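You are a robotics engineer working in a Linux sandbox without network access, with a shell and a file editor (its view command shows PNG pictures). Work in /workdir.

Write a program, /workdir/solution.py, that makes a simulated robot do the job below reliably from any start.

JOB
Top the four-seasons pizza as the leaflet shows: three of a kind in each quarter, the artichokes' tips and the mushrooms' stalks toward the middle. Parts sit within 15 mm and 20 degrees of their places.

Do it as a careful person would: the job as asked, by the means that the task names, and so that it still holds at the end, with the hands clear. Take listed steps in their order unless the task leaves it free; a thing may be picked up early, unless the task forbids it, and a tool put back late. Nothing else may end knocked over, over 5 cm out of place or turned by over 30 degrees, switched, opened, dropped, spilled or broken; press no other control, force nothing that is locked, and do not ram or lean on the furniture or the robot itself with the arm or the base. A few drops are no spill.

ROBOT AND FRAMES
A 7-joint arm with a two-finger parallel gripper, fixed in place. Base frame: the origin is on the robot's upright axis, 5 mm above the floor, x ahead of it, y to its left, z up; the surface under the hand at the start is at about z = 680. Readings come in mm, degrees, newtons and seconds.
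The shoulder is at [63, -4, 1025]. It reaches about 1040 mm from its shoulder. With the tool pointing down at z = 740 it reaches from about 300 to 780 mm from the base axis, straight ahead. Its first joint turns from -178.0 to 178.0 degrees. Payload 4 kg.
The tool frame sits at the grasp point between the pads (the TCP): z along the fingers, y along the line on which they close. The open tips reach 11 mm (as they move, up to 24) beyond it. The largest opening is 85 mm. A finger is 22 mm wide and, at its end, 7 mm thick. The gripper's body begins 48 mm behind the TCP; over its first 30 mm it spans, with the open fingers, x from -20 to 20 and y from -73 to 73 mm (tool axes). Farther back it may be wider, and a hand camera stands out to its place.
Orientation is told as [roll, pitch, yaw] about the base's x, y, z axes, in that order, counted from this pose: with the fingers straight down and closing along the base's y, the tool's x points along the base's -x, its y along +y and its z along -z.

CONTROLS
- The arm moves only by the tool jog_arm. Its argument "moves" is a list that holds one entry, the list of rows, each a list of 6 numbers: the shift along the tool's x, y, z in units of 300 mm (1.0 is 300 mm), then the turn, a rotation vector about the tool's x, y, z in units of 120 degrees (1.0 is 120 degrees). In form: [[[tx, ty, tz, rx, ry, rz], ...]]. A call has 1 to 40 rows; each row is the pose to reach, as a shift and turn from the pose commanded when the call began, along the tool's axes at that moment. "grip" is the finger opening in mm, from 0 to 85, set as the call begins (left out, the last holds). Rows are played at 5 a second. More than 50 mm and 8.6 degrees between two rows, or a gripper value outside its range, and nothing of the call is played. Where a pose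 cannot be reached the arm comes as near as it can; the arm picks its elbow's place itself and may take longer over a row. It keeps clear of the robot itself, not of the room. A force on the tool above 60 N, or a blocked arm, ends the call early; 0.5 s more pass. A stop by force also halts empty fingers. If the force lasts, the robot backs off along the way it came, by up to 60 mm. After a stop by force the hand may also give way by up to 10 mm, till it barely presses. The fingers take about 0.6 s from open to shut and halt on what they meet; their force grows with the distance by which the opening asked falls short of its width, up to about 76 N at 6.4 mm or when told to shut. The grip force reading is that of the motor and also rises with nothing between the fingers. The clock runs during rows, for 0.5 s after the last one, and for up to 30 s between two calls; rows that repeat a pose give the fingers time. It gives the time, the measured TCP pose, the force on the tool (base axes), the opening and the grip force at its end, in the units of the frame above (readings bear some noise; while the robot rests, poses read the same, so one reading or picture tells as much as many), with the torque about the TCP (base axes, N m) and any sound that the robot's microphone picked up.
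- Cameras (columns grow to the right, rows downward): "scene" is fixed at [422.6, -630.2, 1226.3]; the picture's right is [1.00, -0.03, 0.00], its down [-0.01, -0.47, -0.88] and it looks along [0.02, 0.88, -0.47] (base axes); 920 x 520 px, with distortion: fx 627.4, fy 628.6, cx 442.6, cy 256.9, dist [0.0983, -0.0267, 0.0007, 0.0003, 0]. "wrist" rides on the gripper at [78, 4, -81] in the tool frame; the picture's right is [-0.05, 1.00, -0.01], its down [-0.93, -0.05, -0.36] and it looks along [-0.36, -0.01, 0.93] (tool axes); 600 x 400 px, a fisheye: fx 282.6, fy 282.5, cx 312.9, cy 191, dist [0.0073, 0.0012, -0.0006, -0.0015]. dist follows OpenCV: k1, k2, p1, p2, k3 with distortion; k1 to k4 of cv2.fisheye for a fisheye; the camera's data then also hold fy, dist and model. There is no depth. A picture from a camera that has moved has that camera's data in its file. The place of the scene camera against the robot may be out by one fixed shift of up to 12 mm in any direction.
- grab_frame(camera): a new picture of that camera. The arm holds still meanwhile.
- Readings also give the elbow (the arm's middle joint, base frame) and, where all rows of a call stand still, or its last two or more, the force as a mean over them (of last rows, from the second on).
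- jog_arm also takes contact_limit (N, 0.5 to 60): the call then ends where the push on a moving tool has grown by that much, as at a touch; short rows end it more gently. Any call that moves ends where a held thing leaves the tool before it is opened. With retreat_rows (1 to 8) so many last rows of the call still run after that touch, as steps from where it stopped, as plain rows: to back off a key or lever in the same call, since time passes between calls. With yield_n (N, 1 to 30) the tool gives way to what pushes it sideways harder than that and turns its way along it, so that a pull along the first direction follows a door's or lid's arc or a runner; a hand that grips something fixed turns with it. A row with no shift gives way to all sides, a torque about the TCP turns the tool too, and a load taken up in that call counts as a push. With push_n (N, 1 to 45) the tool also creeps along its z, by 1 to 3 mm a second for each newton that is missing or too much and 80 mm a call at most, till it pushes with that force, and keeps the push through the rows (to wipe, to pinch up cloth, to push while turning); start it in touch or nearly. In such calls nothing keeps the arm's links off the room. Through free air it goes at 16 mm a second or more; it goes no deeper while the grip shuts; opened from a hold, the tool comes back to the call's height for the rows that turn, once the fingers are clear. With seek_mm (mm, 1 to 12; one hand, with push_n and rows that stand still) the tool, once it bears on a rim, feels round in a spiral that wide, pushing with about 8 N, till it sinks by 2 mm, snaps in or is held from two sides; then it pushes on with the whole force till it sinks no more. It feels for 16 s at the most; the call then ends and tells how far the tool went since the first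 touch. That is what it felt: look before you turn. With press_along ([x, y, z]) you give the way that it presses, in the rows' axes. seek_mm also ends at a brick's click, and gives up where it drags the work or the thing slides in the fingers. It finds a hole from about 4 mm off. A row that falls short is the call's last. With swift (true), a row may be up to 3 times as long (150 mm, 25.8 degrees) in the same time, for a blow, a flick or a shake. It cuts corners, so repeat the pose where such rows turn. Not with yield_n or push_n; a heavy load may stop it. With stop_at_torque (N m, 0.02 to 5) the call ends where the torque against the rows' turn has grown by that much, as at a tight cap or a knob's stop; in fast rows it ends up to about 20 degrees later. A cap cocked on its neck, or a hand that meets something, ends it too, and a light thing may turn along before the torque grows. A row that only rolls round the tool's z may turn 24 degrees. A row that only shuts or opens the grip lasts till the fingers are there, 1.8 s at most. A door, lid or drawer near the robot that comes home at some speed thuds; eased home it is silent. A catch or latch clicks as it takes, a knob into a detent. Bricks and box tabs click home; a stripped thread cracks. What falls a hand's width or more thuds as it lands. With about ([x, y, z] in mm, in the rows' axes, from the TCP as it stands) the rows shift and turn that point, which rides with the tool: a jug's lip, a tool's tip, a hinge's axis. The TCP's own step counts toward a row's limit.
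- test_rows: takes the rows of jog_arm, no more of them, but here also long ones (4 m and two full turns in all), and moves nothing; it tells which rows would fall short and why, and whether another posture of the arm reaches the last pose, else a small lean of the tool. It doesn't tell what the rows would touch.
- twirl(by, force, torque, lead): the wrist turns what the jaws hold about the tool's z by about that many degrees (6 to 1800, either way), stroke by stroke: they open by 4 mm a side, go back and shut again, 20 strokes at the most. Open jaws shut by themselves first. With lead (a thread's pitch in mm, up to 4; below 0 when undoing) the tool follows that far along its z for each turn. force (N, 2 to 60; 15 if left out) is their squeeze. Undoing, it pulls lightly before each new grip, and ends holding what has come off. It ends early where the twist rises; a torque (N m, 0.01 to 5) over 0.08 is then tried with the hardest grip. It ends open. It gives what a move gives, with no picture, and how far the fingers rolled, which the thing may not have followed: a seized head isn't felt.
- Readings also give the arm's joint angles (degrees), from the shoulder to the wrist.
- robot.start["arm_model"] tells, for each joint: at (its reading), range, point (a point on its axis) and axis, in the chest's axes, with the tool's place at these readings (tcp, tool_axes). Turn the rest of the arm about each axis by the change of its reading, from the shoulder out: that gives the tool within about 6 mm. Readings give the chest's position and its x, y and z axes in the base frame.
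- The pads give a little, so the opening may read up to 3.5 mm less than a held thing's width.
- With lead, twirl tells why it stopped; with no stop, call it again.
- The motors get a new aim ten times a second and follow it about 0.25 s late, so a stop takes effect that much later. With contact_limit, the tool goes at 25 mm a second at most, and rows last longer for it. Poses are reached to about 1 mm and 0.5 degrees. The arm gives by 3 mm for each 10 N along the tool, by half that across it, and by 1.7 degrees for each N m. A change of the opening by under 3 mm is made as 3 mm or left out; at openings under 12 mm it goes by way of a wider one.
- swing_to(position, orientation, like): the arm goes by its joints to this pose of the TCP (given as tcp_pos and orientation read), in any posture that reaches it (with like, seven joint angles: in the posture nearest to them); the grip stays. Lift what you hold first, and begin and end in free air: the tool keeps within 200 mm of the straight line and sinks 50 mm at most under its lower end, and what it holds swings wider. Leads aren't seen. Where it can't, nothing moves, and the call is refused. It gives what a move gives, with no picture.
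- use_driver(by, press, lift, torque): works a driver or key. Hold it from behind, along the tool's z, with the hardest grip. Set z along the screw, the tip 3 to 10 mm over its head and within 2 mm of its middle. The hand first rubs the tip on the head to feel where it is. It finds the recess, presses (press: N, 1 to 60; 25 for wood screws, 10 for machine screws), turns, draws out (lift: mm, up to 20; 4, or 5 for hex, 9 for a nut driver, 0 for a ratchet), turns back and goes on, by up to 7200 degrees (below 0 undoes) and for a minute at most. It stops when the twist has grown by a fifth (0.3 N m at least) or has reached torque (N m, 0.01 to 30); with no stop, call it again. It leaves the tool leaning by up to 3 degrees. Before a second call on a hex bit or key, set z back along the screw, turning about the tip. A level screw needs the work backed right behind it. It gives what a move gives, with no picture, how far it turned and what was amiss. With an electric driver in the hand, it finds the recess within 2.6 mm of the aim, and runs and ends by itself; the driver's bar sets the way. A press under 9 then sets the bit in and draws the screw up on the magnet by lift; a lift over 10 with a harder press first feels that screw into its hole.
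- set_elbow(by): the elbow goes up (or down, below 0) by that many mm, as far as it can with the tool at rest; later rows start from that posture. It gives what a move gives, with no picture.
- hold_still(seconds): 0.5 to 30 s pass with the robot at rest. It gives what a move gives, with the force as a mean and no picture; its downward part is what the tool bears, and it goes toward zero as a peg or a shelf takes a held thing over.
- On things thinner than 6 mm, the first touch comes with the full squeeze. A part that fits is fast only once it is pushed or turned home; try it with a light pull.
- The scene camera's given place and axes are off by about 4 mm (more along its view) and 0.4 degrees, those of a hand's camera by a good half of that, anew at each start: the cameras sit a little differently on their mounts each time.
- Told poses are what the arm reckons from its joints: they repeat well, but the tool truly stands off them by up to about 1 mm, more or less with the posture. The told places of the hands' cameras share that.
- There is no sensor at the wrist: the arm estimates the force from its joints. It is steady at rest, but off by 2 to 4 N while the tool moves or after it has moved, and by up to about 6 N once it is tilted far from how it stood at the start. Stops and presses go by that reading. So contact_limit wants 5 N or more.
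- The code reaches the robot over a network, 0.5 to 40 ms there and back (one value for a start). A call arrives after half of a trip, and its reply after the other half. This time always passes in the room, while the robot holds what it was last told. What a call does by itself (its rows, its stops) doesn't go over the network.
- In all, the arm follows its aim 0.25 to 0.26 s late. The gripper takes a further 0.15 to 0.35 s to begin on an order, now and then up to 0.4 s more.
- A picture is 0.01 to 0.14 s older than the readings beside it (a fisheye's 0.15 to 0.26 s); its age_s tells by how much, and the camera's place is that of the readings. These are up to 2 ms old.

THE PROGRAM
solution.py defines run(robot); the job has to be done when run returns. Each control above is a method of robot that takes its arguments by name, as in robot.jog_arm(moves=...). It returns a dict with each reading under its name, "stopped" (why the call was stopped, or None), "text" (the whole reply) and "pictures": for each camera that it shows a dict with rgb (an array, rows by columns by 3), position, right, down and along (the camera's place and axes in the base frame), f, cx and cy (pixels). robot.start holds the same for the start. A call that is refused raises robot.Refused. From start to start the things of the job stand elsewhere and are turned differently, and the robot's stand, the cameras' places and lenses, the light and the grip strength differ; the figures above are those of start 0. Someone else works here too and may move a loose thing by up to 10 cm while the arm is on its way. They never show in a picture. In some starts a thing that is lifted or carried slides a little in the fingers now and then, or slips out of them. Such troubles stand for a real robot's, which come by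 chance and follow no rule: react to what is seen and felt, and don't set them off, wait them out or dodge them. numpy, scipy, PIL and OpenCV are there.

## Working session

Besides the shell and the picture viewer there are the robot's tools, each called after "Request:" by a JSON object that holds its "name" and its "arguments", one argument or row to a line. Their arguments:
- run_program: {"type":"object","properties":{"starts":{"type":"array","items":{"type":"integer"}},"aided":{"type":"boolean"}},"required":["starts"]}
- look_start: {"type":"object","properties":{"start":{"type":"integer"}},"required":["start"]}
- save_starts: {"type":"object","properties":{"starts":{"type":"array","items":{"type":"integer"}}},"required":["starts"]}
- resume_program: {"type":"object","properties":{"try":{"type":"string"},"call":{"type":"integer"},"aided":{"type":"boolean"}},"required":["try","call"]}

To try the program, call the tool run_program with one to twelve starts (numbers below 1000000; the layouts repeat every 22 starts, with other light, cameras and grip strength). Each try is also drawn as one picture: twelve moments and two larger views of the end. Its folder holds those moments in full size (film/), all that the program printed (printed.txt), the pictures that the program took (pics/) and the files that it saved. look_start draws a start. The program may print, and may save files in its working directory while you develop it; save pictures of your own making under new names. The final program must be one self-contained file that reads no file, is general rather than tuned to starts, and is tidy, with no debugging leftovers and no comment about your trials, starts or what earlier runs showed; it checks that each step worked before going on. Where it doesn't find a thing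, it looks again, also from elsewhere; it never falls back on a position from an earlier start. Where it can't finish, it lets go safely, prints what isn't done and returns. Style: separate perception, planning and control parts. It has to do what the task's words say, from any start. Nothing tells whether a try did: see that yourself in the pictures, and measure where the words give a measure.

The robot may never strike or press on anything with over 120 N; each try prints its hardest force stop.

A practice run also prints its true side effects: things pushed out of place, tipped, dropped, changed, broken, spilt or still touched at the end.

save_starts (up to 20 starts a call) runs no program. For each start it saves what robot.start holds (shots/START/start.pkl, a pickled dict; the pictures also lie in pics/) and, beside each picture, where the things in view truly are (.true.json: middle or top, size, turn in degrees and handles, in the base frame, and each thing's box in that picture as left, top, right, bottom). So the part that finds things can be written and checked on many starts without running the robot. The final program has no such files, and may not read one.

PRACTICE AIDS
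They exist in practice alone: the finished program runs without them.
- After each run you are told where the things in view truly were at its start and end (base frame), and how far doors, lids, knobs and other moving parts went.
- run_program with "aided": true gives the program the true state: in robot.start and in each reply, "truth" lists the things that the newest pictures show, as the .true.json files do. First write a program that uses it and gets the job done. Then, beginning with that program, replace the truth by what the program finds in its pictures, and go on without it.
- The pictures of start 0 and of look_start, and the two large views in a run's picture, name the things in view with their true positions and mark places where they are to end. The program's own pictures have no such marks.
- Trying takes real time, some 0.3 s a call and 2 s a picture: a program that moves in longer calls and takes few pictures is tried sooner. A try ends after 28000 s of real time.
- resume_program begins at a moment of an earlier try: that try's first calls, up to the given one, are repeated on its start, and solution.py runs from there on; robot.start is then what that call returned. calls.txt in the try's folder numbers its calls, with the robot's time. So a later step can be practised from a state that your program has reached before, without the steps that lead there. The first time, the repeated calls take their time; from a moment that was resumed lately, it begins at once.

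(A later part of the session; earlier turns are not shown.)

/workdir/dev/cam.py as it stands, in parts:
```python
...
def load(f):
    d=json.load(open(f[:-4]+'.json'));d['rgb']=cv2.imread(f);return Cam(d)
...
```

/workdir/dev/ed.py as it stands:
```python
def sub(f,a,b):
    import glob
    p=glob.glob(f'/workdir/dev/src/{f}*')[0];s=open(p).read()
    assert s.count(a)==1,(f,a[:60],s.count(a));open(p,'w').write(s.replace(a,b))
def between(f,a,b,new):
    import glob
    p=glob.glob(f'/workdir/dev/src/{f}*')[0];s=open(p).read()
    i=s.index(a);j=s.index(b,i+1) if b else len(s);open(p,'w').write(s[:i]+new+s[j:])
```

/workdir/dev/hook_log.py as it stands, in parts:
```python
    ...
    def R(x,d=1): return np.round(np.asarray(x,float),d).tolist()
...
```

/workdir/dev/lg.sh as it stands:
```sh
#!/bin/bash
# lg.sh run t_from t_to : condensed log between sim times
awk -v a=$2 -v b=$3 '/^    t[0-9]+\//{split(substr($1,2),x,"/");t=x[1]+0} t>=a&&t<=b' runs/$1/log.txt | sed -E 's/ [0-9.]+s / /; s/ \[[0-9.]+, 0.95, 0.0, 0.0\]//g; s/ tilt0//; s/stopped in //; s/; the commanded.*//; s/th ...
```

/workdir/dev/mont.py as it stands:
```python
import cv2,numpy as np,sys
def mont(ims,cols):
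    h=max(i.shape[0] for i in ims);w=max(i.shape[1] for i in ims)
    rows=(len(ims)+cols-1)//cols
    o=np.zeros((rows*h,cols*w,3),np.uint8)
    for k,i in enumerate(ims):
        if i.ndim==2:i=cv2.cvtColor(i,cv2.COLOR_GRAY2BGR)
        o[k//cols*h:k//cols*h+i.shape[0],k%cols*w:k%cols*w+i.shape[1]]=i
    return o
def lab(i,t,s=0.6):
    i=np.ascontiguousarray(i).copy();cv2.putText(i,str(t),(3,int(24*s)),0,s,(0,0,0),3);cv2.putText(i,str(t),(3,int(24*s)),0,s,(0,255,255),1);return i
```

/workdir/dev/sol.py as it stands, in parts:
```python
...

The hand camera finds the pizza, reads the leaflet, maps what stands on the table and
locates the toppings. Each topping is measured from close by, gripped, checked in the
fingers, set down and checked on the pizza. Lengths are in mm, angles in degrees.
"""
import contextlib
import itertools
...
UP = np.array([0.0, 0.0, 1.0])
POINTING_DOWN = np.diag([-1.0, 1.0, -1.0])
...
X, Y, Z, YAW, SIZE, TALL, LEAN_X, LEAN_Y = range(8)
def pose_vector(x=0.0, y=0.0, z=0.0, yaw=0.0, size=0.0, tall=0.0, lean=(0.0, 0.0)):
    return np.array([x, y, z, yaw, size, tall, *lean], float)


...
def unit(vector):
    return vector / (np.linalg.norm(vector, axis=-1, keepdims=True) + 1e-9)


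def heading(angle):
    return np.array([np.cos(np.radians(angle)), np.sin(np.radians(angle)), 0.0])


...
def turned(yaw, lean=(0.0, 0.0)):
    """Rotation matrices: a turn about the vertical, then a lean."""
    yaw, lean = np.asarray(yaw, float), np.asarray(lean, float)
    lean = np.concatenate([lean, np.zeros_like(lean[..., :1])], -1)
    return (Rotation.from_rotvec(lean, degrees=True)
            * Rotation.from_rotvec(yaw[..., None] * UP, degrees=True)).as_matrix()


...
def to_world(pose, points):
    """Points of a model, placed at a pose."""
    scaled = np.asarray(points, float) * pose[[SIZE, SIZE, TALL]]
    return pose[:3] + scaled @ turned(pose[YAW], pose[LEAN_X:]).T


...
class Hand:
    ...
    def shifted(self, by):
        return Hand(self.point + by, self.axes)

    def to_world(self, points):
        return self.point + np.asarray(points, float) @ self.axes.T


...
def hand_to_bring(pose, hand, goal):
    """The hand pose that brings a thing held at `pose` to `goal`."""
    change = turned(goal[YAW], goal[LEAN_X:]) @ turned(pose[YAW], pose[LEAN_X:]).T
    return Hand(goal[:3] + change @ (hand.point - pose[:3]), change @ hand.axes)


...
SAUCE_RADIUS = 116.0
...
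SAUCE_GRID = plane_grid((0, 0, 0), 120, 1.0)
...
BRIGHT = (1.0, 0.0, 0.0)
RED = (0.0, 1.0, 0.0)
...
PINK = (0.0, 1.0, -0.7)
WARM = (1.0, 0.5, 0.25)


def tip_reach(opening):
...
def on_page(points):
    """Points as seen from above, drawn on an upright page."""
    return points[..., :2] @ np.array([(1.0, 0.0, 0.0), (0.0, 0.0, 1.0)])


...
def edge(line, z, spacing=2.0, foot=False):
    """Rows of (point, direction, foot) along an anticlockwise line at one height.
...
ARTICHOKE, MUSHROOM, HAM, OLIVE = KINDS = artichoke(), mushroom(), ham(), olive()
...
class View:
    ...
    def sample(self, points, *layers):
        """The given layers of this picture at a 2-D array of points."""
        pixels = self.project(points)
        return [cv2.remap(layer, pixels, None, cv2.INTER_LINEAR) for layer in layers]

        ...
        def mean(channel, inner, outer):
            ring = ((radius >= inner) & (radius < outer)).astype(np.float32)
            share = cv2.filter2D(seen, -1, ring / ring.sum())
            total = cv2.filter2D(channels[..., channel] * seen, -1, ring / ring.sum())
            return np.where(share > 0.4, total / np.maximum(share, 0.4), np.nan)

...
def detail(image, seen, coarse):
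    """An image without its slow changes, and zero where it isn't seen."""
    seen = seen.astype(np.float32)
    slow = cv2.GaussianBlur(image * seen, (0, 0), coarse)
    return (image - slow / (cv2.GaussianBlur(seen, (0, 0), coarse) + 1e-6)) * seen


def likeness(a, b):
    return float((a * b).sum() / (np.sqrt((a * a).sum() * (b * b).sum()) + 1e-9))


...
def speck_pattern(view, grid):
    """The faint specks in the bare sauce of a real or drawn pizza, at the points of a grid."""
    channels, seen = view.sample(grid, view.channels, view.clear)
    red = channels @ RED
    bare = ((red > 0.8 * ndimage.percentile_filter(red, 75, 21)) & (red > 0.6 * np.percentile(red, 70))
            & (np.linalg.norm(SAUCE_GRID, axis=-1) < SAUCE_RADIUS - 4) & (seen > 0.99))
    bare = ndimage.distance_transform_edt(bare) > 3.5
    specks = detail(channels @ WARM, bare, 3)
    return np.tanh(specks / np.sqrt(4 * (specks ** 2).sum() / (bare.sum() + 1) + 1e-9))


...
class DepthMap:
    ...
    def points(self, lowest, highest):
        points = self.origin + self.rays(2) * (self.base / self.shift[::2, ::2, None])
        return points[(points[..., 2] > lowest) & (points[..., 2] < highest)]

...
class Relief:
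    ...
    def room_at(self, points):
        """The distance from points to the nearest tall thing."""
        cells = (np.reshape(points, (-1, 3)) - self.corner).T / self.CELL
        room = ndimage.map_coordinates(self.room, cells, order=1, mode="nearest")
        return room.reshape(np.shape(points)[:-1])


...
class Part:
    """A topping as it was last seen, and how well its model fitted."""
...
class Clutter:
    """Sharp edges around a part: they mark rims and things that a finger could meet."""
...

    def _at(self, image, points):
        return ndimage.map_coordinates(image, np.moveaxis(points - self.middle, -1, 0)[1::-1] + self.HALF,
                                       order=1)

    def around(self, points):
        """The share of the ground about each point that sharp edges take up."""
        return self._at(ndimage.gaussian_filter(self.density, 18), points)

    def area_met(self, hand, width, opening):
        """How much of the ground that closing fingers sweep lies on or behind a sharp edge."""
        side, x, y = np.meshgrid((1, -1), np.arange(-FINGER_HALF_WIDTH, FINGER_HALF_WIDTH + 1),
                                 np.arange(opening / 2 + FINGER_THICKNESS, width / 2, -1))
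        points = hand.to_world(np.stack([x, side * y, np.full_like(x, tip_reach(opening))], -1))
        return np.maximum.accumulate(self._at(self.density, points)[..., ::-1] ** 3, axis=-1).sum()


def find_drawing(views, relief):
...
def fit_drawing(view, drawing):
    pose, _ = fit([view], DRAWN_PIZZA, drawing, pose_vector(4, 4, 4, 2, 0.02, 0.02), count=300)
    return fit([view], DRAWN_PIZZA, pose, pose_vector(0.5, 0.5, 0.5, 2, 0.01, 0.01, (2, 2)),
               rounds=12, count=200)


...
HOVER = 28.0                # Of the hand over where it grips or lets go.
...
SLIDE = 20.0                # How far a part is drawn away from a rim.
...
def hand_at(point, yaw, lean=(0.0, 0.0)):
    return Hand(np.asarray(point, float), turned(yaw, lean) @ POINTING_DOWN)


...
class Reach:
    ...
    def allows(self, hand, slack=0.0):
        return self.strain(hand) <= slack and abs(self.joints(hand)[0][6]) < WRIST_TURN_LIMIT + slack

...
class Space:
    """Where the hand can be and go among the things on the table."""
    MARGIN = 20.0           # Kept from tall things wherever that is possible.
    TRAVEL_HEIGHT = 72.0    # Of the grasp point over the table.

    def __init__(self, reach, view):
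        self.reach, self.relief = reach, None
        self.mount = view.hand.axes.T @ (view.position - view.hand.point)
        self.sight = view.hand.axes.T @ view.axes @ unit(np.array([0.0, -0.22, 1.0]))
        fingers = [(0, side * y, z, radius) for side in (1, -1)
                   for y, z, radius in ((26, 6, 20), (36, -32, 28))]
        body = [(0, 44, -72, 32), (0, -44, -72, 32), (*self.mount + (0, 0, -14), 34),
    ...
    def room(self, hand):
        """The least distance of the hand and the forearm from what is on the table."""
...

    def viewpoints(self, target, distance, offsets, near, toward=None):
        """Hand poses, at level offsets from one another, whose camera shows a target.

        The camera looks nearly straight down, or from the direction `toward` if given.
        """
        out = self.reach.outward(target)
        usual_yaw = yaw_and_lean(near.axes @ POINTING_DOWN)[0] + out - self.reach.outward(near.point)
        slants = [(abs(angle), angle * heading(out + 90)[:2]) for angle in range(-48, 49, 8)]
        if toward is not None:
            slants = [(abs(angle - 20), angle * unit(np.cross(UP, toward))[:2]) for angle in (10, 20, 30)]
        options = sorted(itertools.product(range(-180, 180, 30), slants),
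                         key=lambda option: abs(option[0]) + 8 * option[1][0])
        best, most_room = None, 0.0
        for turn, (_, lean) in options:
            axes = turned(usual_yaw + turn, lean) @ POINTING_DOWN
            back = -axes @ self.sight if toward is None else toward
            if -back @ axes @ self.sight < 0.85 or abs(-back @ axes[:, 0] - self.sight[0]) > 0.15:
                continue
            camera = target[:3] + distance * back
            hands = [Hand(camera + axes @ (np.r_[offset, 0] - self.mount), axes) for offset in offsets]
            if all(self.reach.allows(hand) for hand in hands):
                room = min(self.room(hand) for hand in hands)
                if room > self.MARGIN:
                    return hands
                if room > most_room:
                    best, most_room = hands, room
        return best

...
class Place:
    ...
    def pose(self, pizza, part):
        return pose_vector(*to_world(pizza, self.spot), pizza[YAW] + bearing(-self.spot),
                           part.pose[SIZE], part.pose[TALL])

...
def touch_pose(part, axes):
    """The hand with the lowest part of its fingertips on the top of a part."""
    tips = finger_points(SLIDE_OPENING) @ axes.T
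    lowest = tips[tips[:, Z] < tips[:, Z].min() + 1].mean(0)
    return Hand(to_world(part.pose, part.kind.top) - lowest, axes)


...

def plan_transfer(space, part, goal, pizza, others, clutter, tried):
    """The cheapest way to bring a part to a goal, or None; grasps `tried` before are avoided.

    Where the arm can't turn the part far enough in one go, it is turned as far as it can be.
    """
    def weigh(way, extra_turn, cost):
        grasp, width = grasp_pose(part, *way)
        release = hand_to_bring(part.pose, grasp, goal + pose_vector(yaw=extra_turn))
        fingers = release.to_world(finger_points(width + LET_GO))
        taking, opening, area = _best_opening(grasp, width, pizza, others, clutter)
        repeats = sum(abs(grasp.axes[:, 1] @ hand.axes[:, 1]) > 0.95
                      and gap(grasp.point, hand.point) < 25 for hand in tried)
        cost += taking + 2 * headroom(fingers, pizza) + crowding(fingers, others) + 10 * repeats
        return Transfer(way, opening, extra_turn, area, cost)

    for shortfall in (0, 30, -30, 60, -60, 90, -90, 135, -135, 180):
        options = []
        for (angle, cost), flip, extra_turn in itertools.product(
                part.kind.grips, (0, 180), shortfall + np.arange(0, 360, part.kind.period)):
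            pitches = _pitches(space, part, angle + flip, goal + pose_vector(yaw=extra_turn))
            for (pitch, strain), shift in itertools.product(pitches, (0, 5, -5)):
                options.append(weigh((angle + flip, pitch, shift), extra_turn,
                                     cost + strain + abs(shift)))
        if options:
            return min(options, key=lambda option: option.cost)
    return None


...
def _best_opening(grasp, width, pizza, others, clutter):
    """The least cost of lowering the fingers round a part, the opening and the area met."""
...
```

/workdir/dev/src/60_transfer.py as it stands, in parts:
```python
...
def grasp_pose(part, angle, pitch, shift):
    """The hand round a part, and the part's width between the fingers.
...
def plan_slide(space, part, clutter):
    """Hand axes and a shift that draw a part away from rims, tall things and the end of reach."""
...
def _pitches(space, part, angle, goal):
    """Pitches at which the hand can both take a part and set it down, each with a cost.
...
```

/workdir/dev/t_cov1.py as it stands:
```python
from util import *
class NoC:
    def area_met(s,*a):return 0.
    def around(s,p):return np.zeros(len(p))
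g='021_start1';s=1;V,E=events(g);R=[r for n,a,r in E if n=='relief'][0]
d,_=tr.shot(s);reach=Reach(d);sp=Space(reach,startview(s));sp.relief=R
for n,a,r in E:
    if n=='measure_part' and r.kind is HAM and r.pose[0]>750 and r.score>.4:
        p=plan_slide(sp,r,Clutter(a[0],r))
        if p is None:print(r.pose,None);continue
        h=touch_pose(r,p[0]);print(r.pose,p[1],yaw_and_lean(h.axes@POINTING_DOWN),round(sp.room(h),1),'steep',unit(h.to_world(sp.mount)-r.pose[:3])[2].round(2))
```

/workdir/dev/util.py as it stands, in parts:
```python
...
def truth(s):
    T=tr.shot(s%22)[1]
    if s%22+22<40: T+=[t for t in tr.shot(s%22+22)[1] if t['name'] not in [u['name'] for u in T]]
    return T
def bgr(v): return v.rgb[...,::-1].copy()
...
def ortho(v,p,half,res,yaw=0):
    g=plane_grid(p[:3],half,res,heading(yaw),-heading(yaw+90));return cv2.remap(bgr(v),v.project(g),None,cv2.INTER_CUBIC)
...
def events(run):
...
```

```bash
cd /workdir && cat >> dev/t_cov1.py <<'EOF'
print('--')
ims=[]
for n,a,r in E:
    if n=='measure_part' and r.kind is HAM and r.pose[0]>850 and r.score>.4:
        C=Clutter(a[0],r);shifts = SLIDE * np.array([heading(angle) for angle in range(0, 360, 30)]);spots=r.pose[:3]+shifts
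        print((1000*C.around(spots)).round());print(R.room_at(spots+60*UP).round());print(np.hypot(*(spots - sp.reach.shoulder).T[:2]).round())
        best=[]
        for yaw in range(0,360,15):
          for l in (0,12,24,36,48):
            for dr in range(0,360,30):
                h=touch_pose(r,hand_at((0,0,0),yaw,l*heading(dr)[:2]).axes)
                if reach.allows(h):best.append((round(sp.room(h),1),yaw,l,dr))
        print(sorted(best)[-6:]);cv2.imwrite('view/a.jpg',np.hstack([bgr(v) for v in a[0]]));break
EOF
python3 dev/t_cov1.py | sed -n '/--/,$p'
```

```text
--
[ 4. 10. 20. 29. 34. 36. 37. 33. 23. 12.  6.  3.]
[79. 70. 60. 51. 46. 46. 51. 60. 71. 79. 84. 84.]
[853. 848. 838. 828. 819. 815. 815. 821. 830. 841. 849. 854.]
[(np.float64(6.2), 225, 48, 300), (np.float64(9.0), 90, 48, 300), (np.float64(9.0), 150, 48, 300), (np.float64(9.0), 330, 48, 300), (np.float64(9.6), 105, 36, 300), (np.float64(12.9), 75, 48, 300)]
```

View /workdir/view/a.jpg

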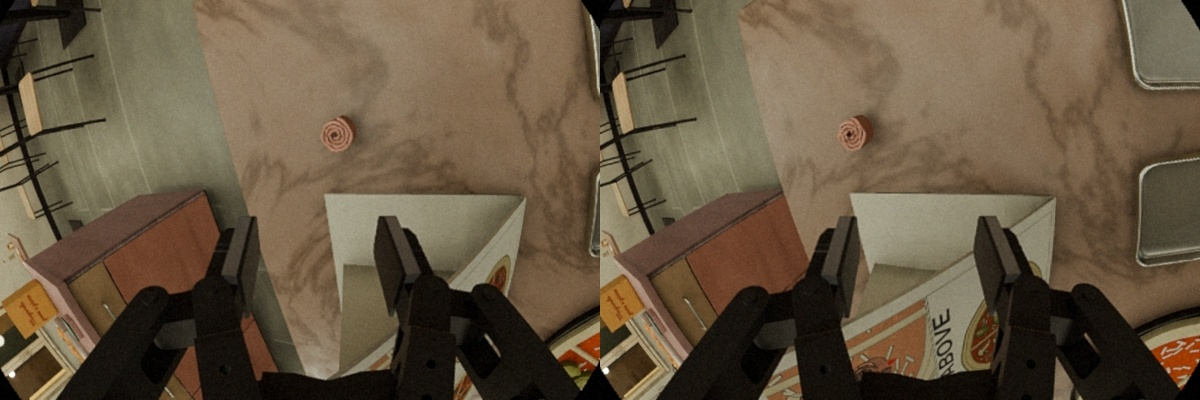

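```bash
cd /workdir && python3 - <<'EOF'
import sys;sys.path.insert(0,'/workdir/dev')
from ed import *
between('60','def plan_slide(','def _pitches(','''def plan_slide(space, part, clutter):
    """Hand axes and a shift that draw a part away from rims, tall things and the end of reach."""
    shifts = SLIDE * np.array([heading(angle) for angle in range(0, 360, 10)])
    spots = part.pose[:3] + shifts
    too_near = np.maximum(0, 110 - space.relief.room_at(spots + 60 * UP))
    too_far = np.maximum(0, np.hypot(*(spots - space.reach.shoulder).T[:2]) - 720)
    for shift in shifts[np.argsort(1000 * clutter.around(spots) + too_near + 1.5 * too_far)[:12]]:
        ways = {}
        for lean, angle in itertools.product((0, 12, 24, 36), range(0, 360, 30)):
            pose = part.pose + pose_vector(lean=lean * unit(np.cross(UP, shift))[:2])
            leaning = Part(part.kind, pose, part.score)
            for pitch, cost in _pitches(space, leaning, angle, pose + pose_vector(*shift)):
                cost += 0.5 * lean + abs(heading(angle)[X])
                ways[cost], _ = grasp_pose(leaning, angle, pitch, 0)
        if ways:
            return ways[min(ways)].axes, shift
    return None


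''')
EOF
sed -n '/^def plan_slide/,/^def _best/p' dev/src/60_transfer.py | grep -n "^def"; python3 dev/t_cov1.py | sed '/--/,$d'
```

```text
1:def plan_slide(space, part, clutter):
20:def _pitches(space, part, angle, goal):
37:def _best_opening(grasp, width, pizza, others, clutter):
[ 763.27 -252.82  791.     65.77    0.92    0.95    0.      0.  ] [-12.86 -15.32   0.  ] (np.float64(95.77024626223137), array([ 18.39, -15.43])) 4.5 steep 0.72
[ 763.37 -253.23  790.29   70.78    0.92    0.95    0.      0.  ] [-12.86 -15.32   0.  ] (np.float64(100.77682833193536), array([ 18.39, -15.43])) 3.6 steep 0.73
[ 852.36 -260.38  789.82   73.61    0.92    0.95    0.      0.  ] [  3.47 -19.7    0.  ] (np.float64(-171.01628041458062), array([ 19.56, -39.52])) -14.2 steep 0.99
[ 851.54 -260.84  791.42   74.87    0.92    0.95    0.      0.  ] [  3.47 -19.7    0.  ] (np.float64(-169.7539086309391), array([ 20.47, -39.34])) -11.9 steep 0.99
[ 852.04 -260.6   790.05   73.93    0.92    0.95    0.      0.  ] [  3.47 -19.7    0.  ] (np.float64(-170.69342978995903), array([ 19.79, -39.48])) -13.5 steep 0.99
[ 852.3  -260.42  790.15   75.15    0.92    0.95    0.      0.  ] [  3.47 -19.7    0.  ] (np.float64(-169.46795742360305), array([ 20.67, -39.3 ])) -12.1 steep 0.99
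[ 851.17 -261.04  792.13   76.35    0.92    0.95    0.      0.  ] [ -0. -20.   0.] (np.float64(-168.13897185440368), array([ 21.72, -41.17])) -9.2 steep 0.99
[ 851.07 -261.07  791.49   78.29    0.92    0.95    0.      0.  ] [  3.47 -19.7    0.  ] (np.float64(-166.31039550079032), array([ 22.92, -38.75])) -7.6 steep 0.99
```

```bash
cd /workdir && python3 - <<'EOF'
import sys;sys.path.insert(0,'/workdir/dev')
from ed import *
between('60','def plan_slide(','def _best_opening(','''def plan_slide(space, part, clutter):
    """Hand axes and a shift that draw a part away from rims, tall things and the end of reach."""
    shifts = SLIDE * np.array([heading(angle) for angle in range(0, 360, 10)])
    spots = part.pose[:3] + shifts
    too_near = np.maximum(0, 110 - space.relief.room_at(spots + 60 * UP))
    too_far = np.maximum(0, np.hypot(*(spots - space.reach.shoulder).T[:2]) - 720)
    shift = shifts[np.argmin(1000 * clutter.around(spots) + too_near + too_far)]
    leans = [size * heading(angle)[:2] for size in (10, 20, 30, 42) for angle in range(0, 360, 30)]
    ways = {}
    for yaw, lean in itertools.product(range(0, 360, 30), [(0, 0), *leans]):
        hand = touch_pose(part, turned(part.pose[YAW] + yaw, lean) @ POINTING_DOWN)
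        room = space.room_down_to(hand, hand.shifted(shift))
        if room > space.TIGHTEST:
            pitch = np.degrees(np.arcsin(hand.axes[Z, X]))
            cost = _awkwardness(pitch, room) + 0.3 * np.hypot(*lean) + abs(heading(yaw)[Y])
            ways[cost + 25 * abs(hand.axes[Z, Y])] = hand.axes
    return (ways[min(ways)], shift) if ways else None


def _awkwardness(pitch, room):
    """A cost for want of room and for pitch; below zero that gives the camera a flat view."""
    return 0.3 * abs(pitch) + 0.5 * max(0, -pitch - 10) + 1.5 * max(0, Space.MARGIN - room)


def _pitches(space, part, angle, goal):
    """Pitches at which the hand can both take a part and set it down, each with a cost."""
    for pitch in (0, 10, -10, 18, -18, 26, -26, 34, -34, 42, -42):
        grasp, _ = grasp_pose(part, angle, pitch, 0)
        room = space.room_down_to(grasp, hand_to_bring(part.pose, grasp, goal))
        if room > space.TIGHTEST:
            yield pitch, _awkwardness(pitch, room)
        if room > space.MARGIN:
            return


''')
sub('55','''    TRAVEL_HEIGHT = 72.0 ''','''    TIGHTEST = -4.0         # The balls that stand for the hand are that much too large.
    TRAVEL_HEIGHT = 72.0 ''')
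sub('55','''    def viewpoints(''','''    def room_down_to(self, *goals):
        """The least room at poses and over them, or none at all if one is out of reach."""
        hands = [goal.shifted(rise * UP) for goal in goals for rise in (0, HOVER)]
        return min(map(self.room, hands)) if all(map(self.reach.allows, hands)) else -np.inf

    def viewpoints(''')
EOF
time python3 dev/t_cov1.py | sed '/--/,$d';  python3 dev/t_cov.py 021_start1 022_start10 020_start{3,6,7,12,16,17}
```

```text
[ 763.27 -252.82  791.     65.77    0.92    0.95    0.      0.  ] [-10.   -17.32   0.  ] (np.float64(65.77024626223138), array([ 10.  , -17.32])) 2.8 steep 0.74
[ 763.37 -253.23  790.29   70.78    0.92    0.95    0.      0.  ] [-10.   -17.32   0.  ] (np.float64(70.77682833193536), array([ 10.  , -17.32])) 4.4 steep 0.74
[ 852.36 -260.38  789.82   73.61    0.92    0.95    0.      0.  ] None
[ 851.54 -260.84  791.42   74.87    0.92    0.95    0.      0.  ] None
[ 852.04 -260.6   790.05   73.93    0.92    0.95    0.      0.  ] None
[ 852.3  -260.42  790.15   75.15    0.92    0.95    0.      0.  ] None
[ 851.17 -261.04  792.13   76.35    0.92    0.95    0.      0.  ] None
[ 851.07 -261.07  791.49   78.29    0.92    0.95    0.      0.  ] None
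021_start1 0 39 []
022_start10 0 35 []
020_start3 1 41 []
020_start6 0 21 []
020_start7 0 40 []
020_start12 0 7 []
020_start16 0 27 []
020_start17 0 21 []
real	0m9.474s
user	0m9.477s
sys	0m0.122s
```

```bash
cd /workdir && python3 - <<'EOF'
import sys;sys.path.insert(0,'/workdir/dev')
from ed import *
between('60','    shift = shifts[np.argmin(1000','def _awkwardness(','''    ranks = np.argsort(1000 * clutter.around(spots) + too_near + too_far)
    leans = [size * heading(angle)[:2] for size in (10, 20, 30, 42) for angle in range(0, 360, 30)]
    for shift in shifts[ranks[:16:2]]:
        ways = {}
        for yaw, lean in itertools.product(range(0, 360, 30), [(0, 0), *leans]):
            hand = touch_pose(part, turned(part.pose[YAW] + yaw, lean) @ POINTING_DOWN)
            room = space.room_down_to(hand, hand.shifted(shift))
            if room > space.TIGHTEST:
                pitch, roll = np.degrees(np.arcsin(hand.axes[Z, :2]))
                ways[_awkwardness(pitch, room) + 0.5 * abs(roll) + abs(heading(yaw)[Y])] = hand.axes
        if ways:
            return ways[min(ways)], shift
    return None


''')
EOF
time python3 dev/t_cov1.py | sed '/--/,$d'; cat dev/t_speck2.py | head -40; cat dev/t_speck.py
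```

```text
[ 763.27 -252.82  791.     65.77    0.92    0.95    0.      0.  ] [-10.   -17.32   0.  ] (np.float64(65.77024626223138), array([ 10.  , -17.32])) 2.8 steep 0.74
[ 763.37 -253.23  790.29   70.78    0.92    0.95    0.      0.  ] [-10.   -17.32   0.  ] (np.float64(70.77682833193536), array([ 10.  , -17.32])) 4.4 steep 0.74
[ 852.36 -260.38  789.82   73.61    0.92    0.95    0.      0.  ] [  3.47 -19.7    0.  ] (np.float64(103.60707301617629), array([ 21.  , -36.37])) 13.8 steep 0.67
[ 851.54 -260.84  791.42   74.87    0.92    0.95    0.      0.  ] [  3.47 -19.7    0.  ] (np.float64(104.86602373821522), array([ 21.  , -36.37])) 15.1 steep 0.68
[ 852.04 -260.6   790.05   73.93    0.92    0.95    0.      0.  ] [  3.47 -19.7    0.  ] (np.float64(103.92926153975033), array([ 21.  , -36.37])) 14.0 steep 0.67
[ 852.3  -260.42  790.15   75.15    0.92    0.95    0.      0.  ] [  3.47 -19.7    0.  ] (np.float64(105.15088969874968), array([ 21.  , -36.37])) 13.8 steep 0.68
[ 851.17 -261.04  792.13   76.35    0.92    0.95    0.      0.  ] [ -3.47 -19.7    0.  ] (np.float64(106.34609380423937), array([ 21.  , -36.37])) 15.5 steep 0.69
[ 851.07 -261.07  791.49   78.29    0.92    0.95    0.      0.  ] [  3.47 -19.7    0.  ] (np.float64(108.2888838404318), array([ 21.  , -36.37])) 14.3 steep 0.69
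from util import *
C=pickle.load(open('dev/speck.pkl','rb'))
def specks(im,seen,er=1.5,co=3.):
    im=cv2.GaussianBlur(im.astype(np.float32),(0,0),1)[::2,::2];seen=seen[::2,::2]
    b,g,r=cv2.split(np.log(im+12));red=r-g
    ok=(red>ndimage.percentile_filter(red,75,21)*.8)&(red>.15)&(seen>.99)&(np.linalg.norm(SAUCE_GRID,axis=-1)<112)&(red>.5*np.percentile(red,70)*KK)
    ok=(ndimage.distance_transform_edt(ok)>er).astype(np.float32)
    d=detail(r+g*.5,ok,co);s=d[ok>0].std();return np.clip(d,-3*s,3*s)
for er,co in((1.5,3),(2.5,3),(2.5,2),(3.5,3)):
  o=[]
  for s,A,B in C:
    KK=0;a=sum(specks(*x,er,co) for x in A);KK=1.5;b=sum(specks(*x,er,co) for x in B)
    f=[likeness(np.rot90(a,k),b) for k in range(4)];o.append(f"{f[0]:.2f}/{max(f[1:]):.2f}".replace('0.','.'))
  print(er,co,*o)
from util import *
for d in sorted(glob.glob('runs/020*'))+sorted(glob.glob('runs/018*'))+['runs/015_start11','runs/011_start1','runs/011_start5']:
    V,E=events(d[5:]);s=int(d.split('start')[1])
    pv,pz=[(a[0],r[0]) for n,a,r in E if n=='measure_pizza'][-1];lv,dr=[a for n,a,r in E if n=='read_drawing'][0]
    ty=[t for t in truth(s) if t['name']=='pizza base'][0]['yaw'];sp=read_drawing(lv,dr)[1]
    seen=sum(speck_pattern(v,to_world(pz,SAUCE_GRID)) for v in pv);f=np.sort([likeness(np.rot90(seen,k),sp) for k in range(4)])
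    print(s,round(wrap(quarter_turn(pv,pz,sp)[3]-ty)),f[-2:],end='; ')
real	0m19.355s
user	0m19.341s
sys	0m0.120s
```

```bash
cd /workdir && cat > dev/t_speck3.py <<'EOF'
from util import *
if not os.path.exists('dev/speck3.pkl'):
    C=[]
    for d in sorted(glob.glob('runs/02[012]*'))+sorted(glob.glob('runs/018*'))+['runs/015_start11']:
        V,E=events(d[5:]);s=int(d.split('start')[1])
        pv,pz=[(a[0],r[0]) for n,a,r in E if n=='measure_pizza'][-1];lv,dr=[a for n,a,r in E if n=='read_drawing'][0]
        ty=[t for t in truth(s) if t['name']=='pizza base'][0]['yaw'];pz=pz+pose_vector(yaw=90*round((ty-pz[3])/90))
        C.append((s,[v.sample(to_world(pz,SAUCE_GRID),v.channels,v.clear) for v in pv],[v.sample(to_world(fit_drawing(v,dr)[0],on_page(SAUCE_GRID)),v.channels,v.clear) for v in lv]))
    pickle.dump(C,open('dev/speck3.pkl','wb'))
C=pickle.load(open('dev/speck3.pkl','rb'))
def prep(channels,seen):
    red = channels @ RED
    bare = ((red > 0.8 * ndimage.percentile_filter(red, 75, 21)) & (red > 0.6 * np.percentile(red, 70))& (np.linalg.norm(SAUCE_GRID, axis=-1) < SAUCE_RADIUS - 4) & (seen > 0.99))
    return channels,ndimage.distance_transform_edt(bare)
C=[(s,[prep(*x) for x in A],[prep(*x) for x in B]) for s,A,B in C]
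def sp(ch,dt,w,er,co,k,bl):
    bare=dt>er;s=detail(ch@w,bare,co)
    if bl:s=cv2.GaussianBlur(s,(0,0),bl)
    return np.tanh(s/np.sqrt(k*(s**2).sum()/(bare.sum()+1)+1e-9))
res=[]
for P in itertools.product((WARM,BRIGHT,(1,.25,.3)),(1.5,2.5,3.5,4.5),(2,3,5),(4,12),(0,.8)):
    m=[]
    for s,A,B in C:
        a=sum(sp(*x,*P) for x in A);b=sum(sp(*x,*P) for x in B);f=[likeness(np.rot90(a,k),b) for k in range(4)];m.append((f[0]-max(f[1:]),np.std(f[1:])))
    m=np.array(m);sd=np.sqrt((m[:,1]**2).mean()*1.5);res.append((round(np.sort(m[:,0])[:3].mean()/sd,1),P,(np.sort(m[:,0])[:5]/sd).round(1)))
for r in sorted(res,key=lambda r:-r[0])[:6]:print(r)
print([r for r in res if r[1]==(WARM,3.5,3,4,0)])
EOF
python3 dev/t_speck3.py
```

```text
(np.float64(6.0), ((1, 0.25, 0.3), 1.5, 5, 12, 0.8), array([5.8, 6.1, 6.1, 6.4, 6.5]))
(np.float64(5.9), ((1, 0.25, 0.3), 2.5, 5, 12, 0.8), array([5.3, 6.1, 6.3, 6.4, 6.5]))
(np.float64(5.8), ((1, 0.25, 0.3), 1.5, 5, 4, 0.8), array([5.7, 5.9, 5.9, 6. , 6.1]))
(np.float64(5.5), ((1, 0.25, 0.3), 2.5, 5, 4, 0.8), array([4.6, 5.7, 6. , 6.3, 6.4]))
(np.float64(4.9), ((1.0, 0.5, 0.25), 2.5, 5, 12, 0.8), array([4.6, 4.6, 5.5, 5.6, 5.7]))
(np.float64(4.7), ((1, 0.25, 0.3), 2.5, 5, 12, 0), array([4.4, 4.8, 4.9, 5. , 5.3]))
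[(np.float64(1.6), ((1.0, 0.5, 0.25), 3.5, 3, 4, 0), array([1.4, 1.6, 1.8, 1.8, 2.7]))]
```

```bash
cd /workdir && python3 - <<'EOF'
import sys;sys.path.insert(0,'/workdir/dev')
from ed import *
sub('30','''    bare = ndimage.distance_transform_edt(bare) > 3.5
    specks = detail(channels @ WARM, bare, 3)
    return np.tanh(specks / np.sqrt(4 * (specks ** 2).sum() / (bare.sum() + 1) + 1e-9))
''','''    bare = ndimage.distance_transform_edt(bare) > 2
    specks = cv2.GaussianBlur(detail(channels @ GOLDEN, bare, 5), (0, 0), 0.8)
    return np.tanh(specks / np.sqrt(10 * (specks ** 2).sum() / (bare.sum() + 1) + 1e-9))
''')
sub('10','WARM = (1.0, 0.5, 0.25)\n','WARM = (1.0, 0.5, 0.25)\nGOLDEN = (1.0, 0.25, 0.3)\n')
sub('00','''The hand camera finds the pizza, reads the leaflet, maps what stands on the table and
locates the toppings. Each topping is measured from close by, gripped, checked in the
fingers, set down and checked on the pizza. Lengths are in mm, angles in degrees.
''','''The hand camera finds the pizza, reads the leaflet, maps what stands on the table and
locates the toppings. Each topping is measured from close by, slid clear if it lies against
a rim, gripped lightly, checked in the fingers, set down and checked on the pizza.
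Lengths are in mm, angles in degrees, forces in newtons.
''')
EOF
python3 dev/t_speck.py; echo; awk 'length>100{c++} END{print c}' dev/src/*.py; bash dev/lg.sh 021_start2 290 385 170 | grep -v "^    t" | head -40
```

```text
12 0 [0.04 0.23]; 16 0 [0.02 0.18]; 17 0 [0.08 0.25]; 3 1 [0.07 0.2 ]; 6 0 [0.06 0.21]; 7 0 [0.03 0.19]; 13 0 [0.05 0.23]; 17 1 [0.06 0.22]; 20 0 [0.06 0.21]; 6 0 [0.06 0.19]; 7 0 [0.07 0.16]; 8 0 [0.07 0.18]; 11 0 [0.02 0.23]; 1 0 [0.04 0.12]; 5 1 [0.05 0.19]; 
22
t293 [347.1 -341.5 830.0] y167 l0 off 2.8 0.2 w46.2/46.1 g0.1 F[1.0 0.3 -0.4]  
t295 [326.5 -418.9 828.3] y167 l0 w46.2/46.1 g0.1 F[1.7 -0.2 -1.3]  
mp[76] mush [377.3 -372.5 733.2 194.7] s0.79 err [-0.7 -0.5] z0.2 yaw1 tilt1
plan[76] [22.0 0.0 -5.0 51.4 0.0 19.8] HEM
t298 [381.8 -371.1 797.9] y-165 l0 w50.0/50.0 g0.0 F[1.3 -1.2 0.8]  
track[77] mush [377.5 -372.9 733.7 194.4] s0.79 err [-0.5 -0.9] z0.7 yaw0 tilt1
t301 [381.7 -371.1 798.0] y-165 l0 w8.0/7.6 g0.1 F[1.3 -1.1 0.7]  
PRESS -4.0 g0.2 -0.2/0.5 0.4/-0.0 -0.1/0.2 -0.0/0.5 -0.4/0.6 0.5/0.6 0.2/0.7 0.4/0.7 0.1/1.2 0.4/1.3 1.1/1.8 1.4/3.2
t317 [361.4 -368.9 768.0] y-166 l0 off 1.7 0.3 w8.0/7.6 g0.4 F[2.8 -0.5 6.3]  
t319 [361.1 -368.2 798.7] y-166 l0 w8.0/7.6 g0.0 F[0.1 -1.2 -2.6]  
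t321 [317.0 -357.5 828.7] y-166 l0 w8.0/7.6 g0.1 F[0.9 -0.8 -0.7]  
t323 [335.7 -433.4 828.1] y-166 l0 off 1.4 0.1 w8.0/7.6 g0.0 F[-0.3 -0.7 -2.3]  
mp[79] mush [364.1 -368.1 734.2 191.7] s0.78 err [0.1 -1.1] z1.2 yaw-0 tilt1
plan[79] [52.0 0.0 0.0 44.1 0.0 13.0] HEM
t326 [368.7 -367.8 799.0] y-168 l0 w50.0/50.0 g0.1 F[0.2 0.6 2.0]  
track[80] mush [364.5 -368.2 734.5 191.8] s0.80 err [0.5 -1.2] z1.5 yaw-0 tilt1
t328 [368.7 -367.8 799.1] y-168 l0 w8.0/7.6 g0.0 F[0.3 1.3 2.3]  
PRESS -4.8 g0.1 -0.1/0.7 -0.0/-0.6 0.9/-0.6 0.5/-0.3 0.2/-0.3 0.2/-0.5 -0.1/-0.5 0.8/-0.4 0.5/-0.5 0.5/0.2 0.8/0.8 1.4/1.4 1.1/2.5
t346 [349.8 -373.7 767.3] y-168 l0 off 1.0 0.1 w8.0/7.6 g0.0 F[4.0 -0.2 3.0]  
t348 [349.2 -374.2 798.7] y-168 l0 w8.0/7.6 g0.1 F[-0.1 -0.8 -0.7]  
t350 [305.2 -357.5 829.7] y-168 l0 w8.0/7.6 g0.1 F[0.6 -0.3 -0.6]  
t351 [321.9 -436.1 829.8] y-168 l0 w8.0/7.6 g0.2 F[0.1 1.3 -0.5]  
mp[82] mush [356.8 -370.7 733.7 191.5] s0.77 err [-0.2 -0.7] z0.7 yaw1 tilt1
plan[82] [232.0 0.0 0.0 49.1 0.0 20.4] HEM
t354 [360.9 -369.6 798.8] y-168 l0 w50.0/50.0 g0.2 F[-0.4 -0.6 -0.7]  
track[83] mush [357.1 -370.9 734.1 191.8] s0.80 err [0.1 -0.9] z1.1 yaw1 tilt1
t357 [361.1 -369.8 798.7] y-168 l0 w8.0/8.4 g0.1 F[-0.7 -0.5 -1.0]  
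PRESS -4.0 g0.1 -0.4/-0.2 0.1/-0.2 -0.1/-0.2 -0.4/-0.3 -0.4/-0.2 0.4/0.0 0.0/-0.2 -0.2/0.2 -0.1/0.8 0.4/1.8 0.7/1.9 0.6/2.8
t373 [342.1 -367.0 767.5] y-169 l0 off 1.1 0.2 w8.0/8.4 g0.0 F[2.6 -1.4 2.0]  
t375 [341.3 -366.9 798.6] y-169 l0 w8.0/8.4 g0.0 F[0.0 -1.5 -1.3]  
t377 [297.7 -352.6 829.5] y-169 l0 w8.0/8.4 g0.1 F[1.2 -0.1 -1.5]  
t379 [314.5 -430.7 829.0] y-169 l0 off 1.0 0.4 w8.0/8.4 g0.0 F[-0.2 0.7 -0.1]  
mp[85] mush [349.7 -366.5 733.7 190.4] s0.78 err [0.7 -0.5] z0.7 yaw0 tilt1
plan[85] [52.0 0.0 0.0 44.1 0.0 16.3] HEM
t383 [347.8 -364.4 789.0] y153 l0 off 1.3 0.5 w44.1/44.4 g0.2 F[0.0 0.2 -0.4]  
track[86] mush [349.4 -366.4 734.9 190.4] s0.79 err [0.4 -0.4] z1.9 yaw0 tilt1
```

```bash
cd /workdir && cat > dev/t_x.py <<'EOF'
from util import *
V,E=events('021_start2');ims=[]
for n,a,r in E:
    if n=='measure_part' and a[0][1].id in(76,85):
        C=Clutter(a[0],r);d=cv2.cvtColor((np.clip(C.density[::-1],0,1)*255).astype(np.uint8),8)
        ims.append(np.hstack([bgr(a[0][0]),cv2.resize(ortho(a[0][0],C.middle,70,.5),(400,400)),cv2.resize(d,(400,400))]))
cv2.imwrite('view/a.jpg',np.vstack(ims))
EOF
python3 dev/t_x.py
```

```text
(no output)
```

View /workdir/view/a.jpg

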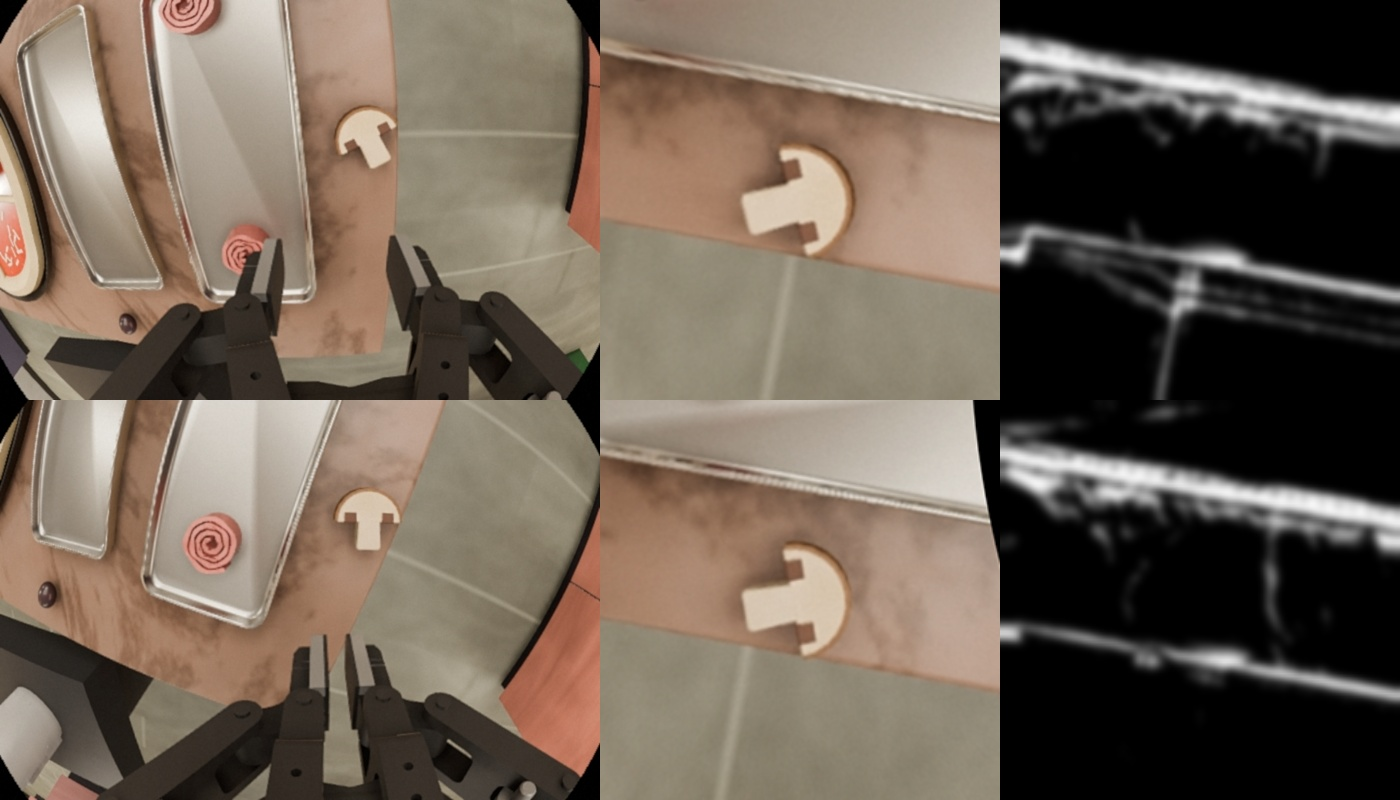

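```bash
cd /workdir && python3 - <<'EOF'
import sys;sys.path.insert(0,'/workdir/dev')
from ed import *
between('40','    def around(','    def area_met(','''    def around(self, points):
        """The share of the ground about each point that lies on or behind a sharp edge.

        Such an edge may also be the table's own.
        """
        radii = np.arange(8.0, self.HALF)
        rays = self.middle + np.array([np.outer(radii, heading(angle)) for angle in range(0, 360, 3)])
        blocked = np.maximum.accumulate(np.minimum(1, self._at(rays) / 0.7) ** 3, axis=-1)
        weights = radii * np.exp(-((points[:, None, None] - rays)[..., :2] ** 2).sum(-1) / 650)
        return (weights * blocked).sum((1, 2)) / weights.sum((1, 2))

''')
between('40','    def _at(','    def around(','''    def _at(self, points):
        cells = np.moveaxis(points - self.middle, -1, 0)[1::-1] + self.HALF
        return ndimage.map_coordinates(self.density, cells, order=1)

''')
sub('40','self._at(self.density, points)[..., ::-1]','self._at(points)[..., ::-1]')
EOF
cat > dev/t_sl.py <<'EOF'
from util import *
ims=[]
for d in sum((sorted(glob.glob('runs/'+g)) for g in sys.argv[1:]),[]):
    V,E=events(d[5:]);last=None
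    for n,a,r in E:
        if n=='measure_part':last=(a[0],r)
        if n=='plan_transfer' and r and r.get('area_met',0)>11:
            vs,p=last;C=Clutter(vs,p);sh=SLIDE*np.array([heading(x) for x in range(0,360,10)]);spots=p.pose[:3]+sh
            new=sh[C.around(spots).argmin()];den=C.density;C.density=ndimage.gaussian_filter(den,18);old=sh[C._at(spots).argmin()]
            im=cv2.resize(ortho(vs[0],C.middle,70,.5),(210,210));m=cv2.resize(np.clip(den[::-1],0,1),(210,210))[...,None]*.7;im=(im*(1-m)+m*np.array([255,0,0])).astype(np.uint8)
            for s,c in((old,(0,0,255)),(new,(0,255,0))):cv2.arrowedLine(im,(105,105),(int(105+3*s[0]),int(105-3*s[1])),c,2)
            ims.append(lab(im,f"{d[5:].replace('_start','/')} a{r['area_met']:.0f} c{r['cost']:.0f}"))
while len(ims)%7:ims.append(ims[0]*0)
cv2.imwrite('view/a.jpg',np.vstack([np.hstack(ims[i:i+7]) for i in range(0,len(ims),7)]))
EOF
python3 dev/t_sl.py '02[012]*'
```

```text
(no output)
```

View /workdir/view/a.jpg

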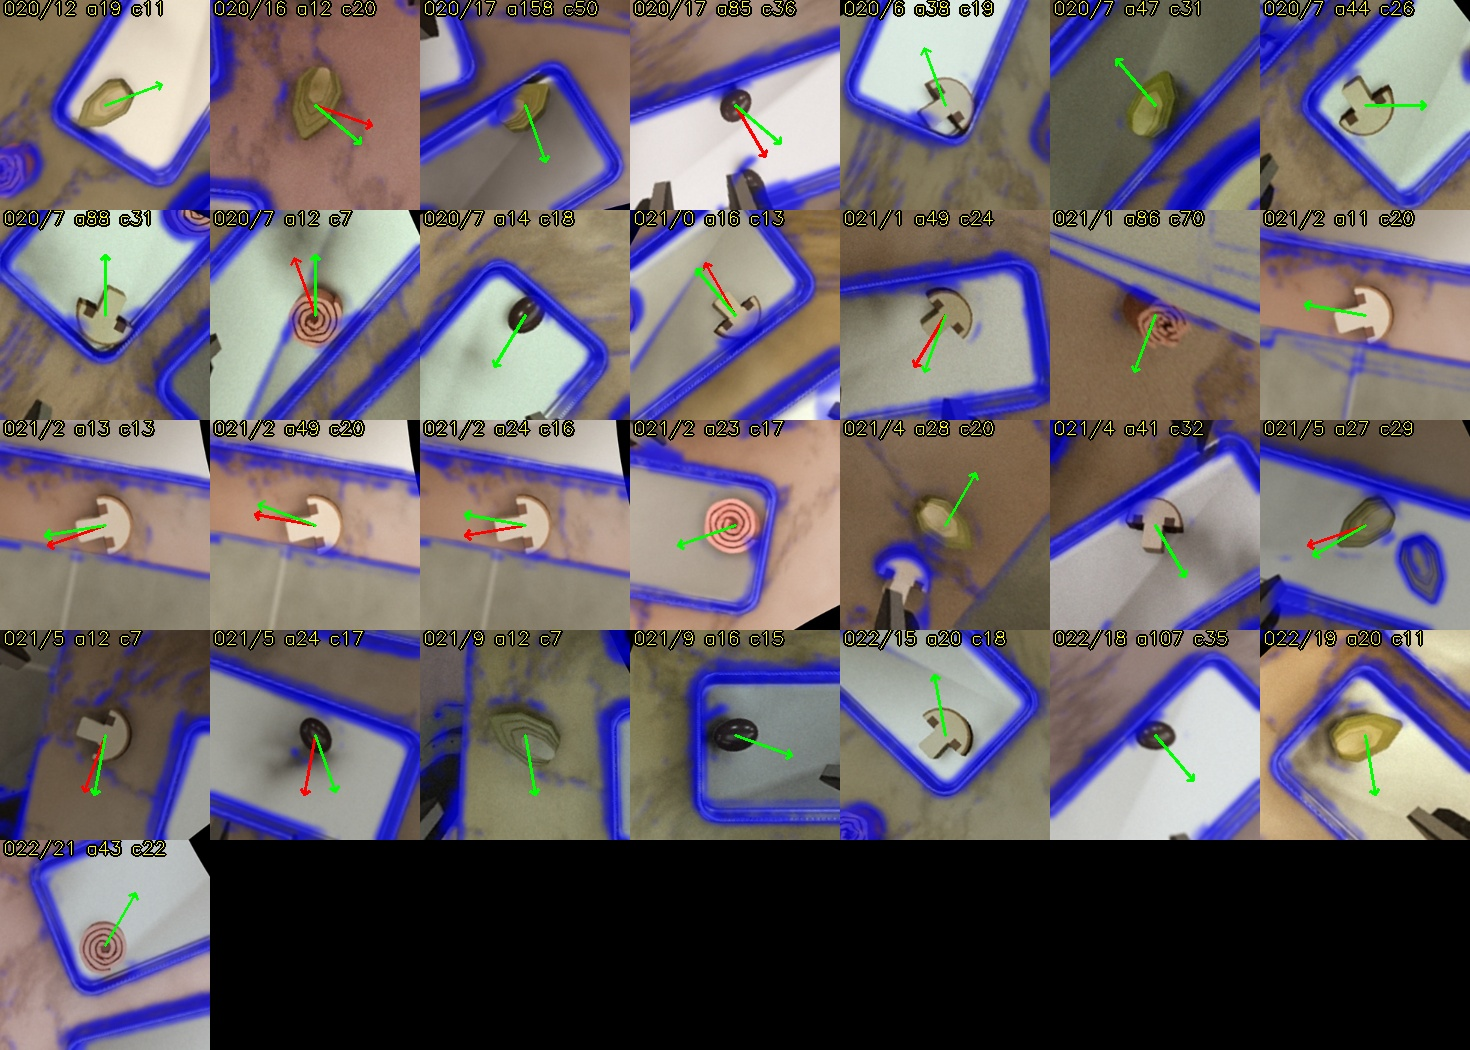

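```bash
cd /workdir && sed -i "s|            new=sh\[C.around|            print(d[7:].replace('_start','/'),p.kind.name[:1],f\"a{r['area_met']:.0f} c{r['cost']:.0f} here {C.around(p.pose[None,:3])[0]:.2f} best {C.around(spots).min():.2f} z{p.pose[2]-[r for n,a,r in E if n=='relief'][0].table:.1f}\")\n            new=sh[C.around|" dev/t_sl.py && python3 dev/t_sl.py '02[012]*' | paste - -
```

```text
0/12 a a19 c11 here 0.27 best 0.07 z4.6	0/16 a a12 c20 here 0.04 best 0.01 z3.4
0/17 a a158 c50 here 0.45 best 0.15 z6.5	0/17 o a85 c36 here 0.32 best 0.10 z6.7
0/6 m a38 c19 here 0.32 best 0.10 z-0.3	0/7 a a47 c31 here 0.16 best 0.02 z12.1
0/7 m a44 c26 here 0.20 best 0.04 z12.5	0/7 m a88 c31 here 0.29 best 0.08 z12.7
0/7 h a12 c7 here 0.24 best 0.07 z13.1	0/7 o a14 c18 here 0.35 best 0.08 z14.1
1/0 m a16 c13 here 0.33 best 0.07 z2.0	1/1 m a49 c24 here 0.16 best 0.04 z6.4
1/1 h a86 c70 here 0.36 best 0.07 z2.8	1/2 m a11 c20 here 0.15 best 0.09 z0.3
1/2 m a13 c13 here 0.09 best 0.06 z1.3	1/2 m a49 c20 here 0.17 best 0.10 z0.9
1/2 m a24 c16 here 0.14 best 0.09 z0.8	1/2 h a23 c17 here 0.27 best 0.07 z4.5
1/4 a a28 c20 here 0.09 best 0.01 z-0.6	1/4 m a41 c32 here 0.24 best 0.04 z2.1
1/5 a a27 c29 here 0.21 best 0.06 z4.4	1/5 m a12 c7 here 0.05 best 0.04 z-0.2
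1/5 o a24 c17 here 0.23 best 0.09 z5.1	1/9 a a12 c7 here 0.06 best 0.03 z-3.3
1/9 o a16 c15 here 0.23 best 0.05 z1.5	2/15 m a20 c18 here 0.20 best 0.05 z5.3
2/18 o a107 c35 here 0.38 best 0.07 z4.4	2/19 a a20 c11 here 0.14 best 0.03 z5.8
2/21 h a43 c22 here 0.24 best 0.05 z4.8	
```

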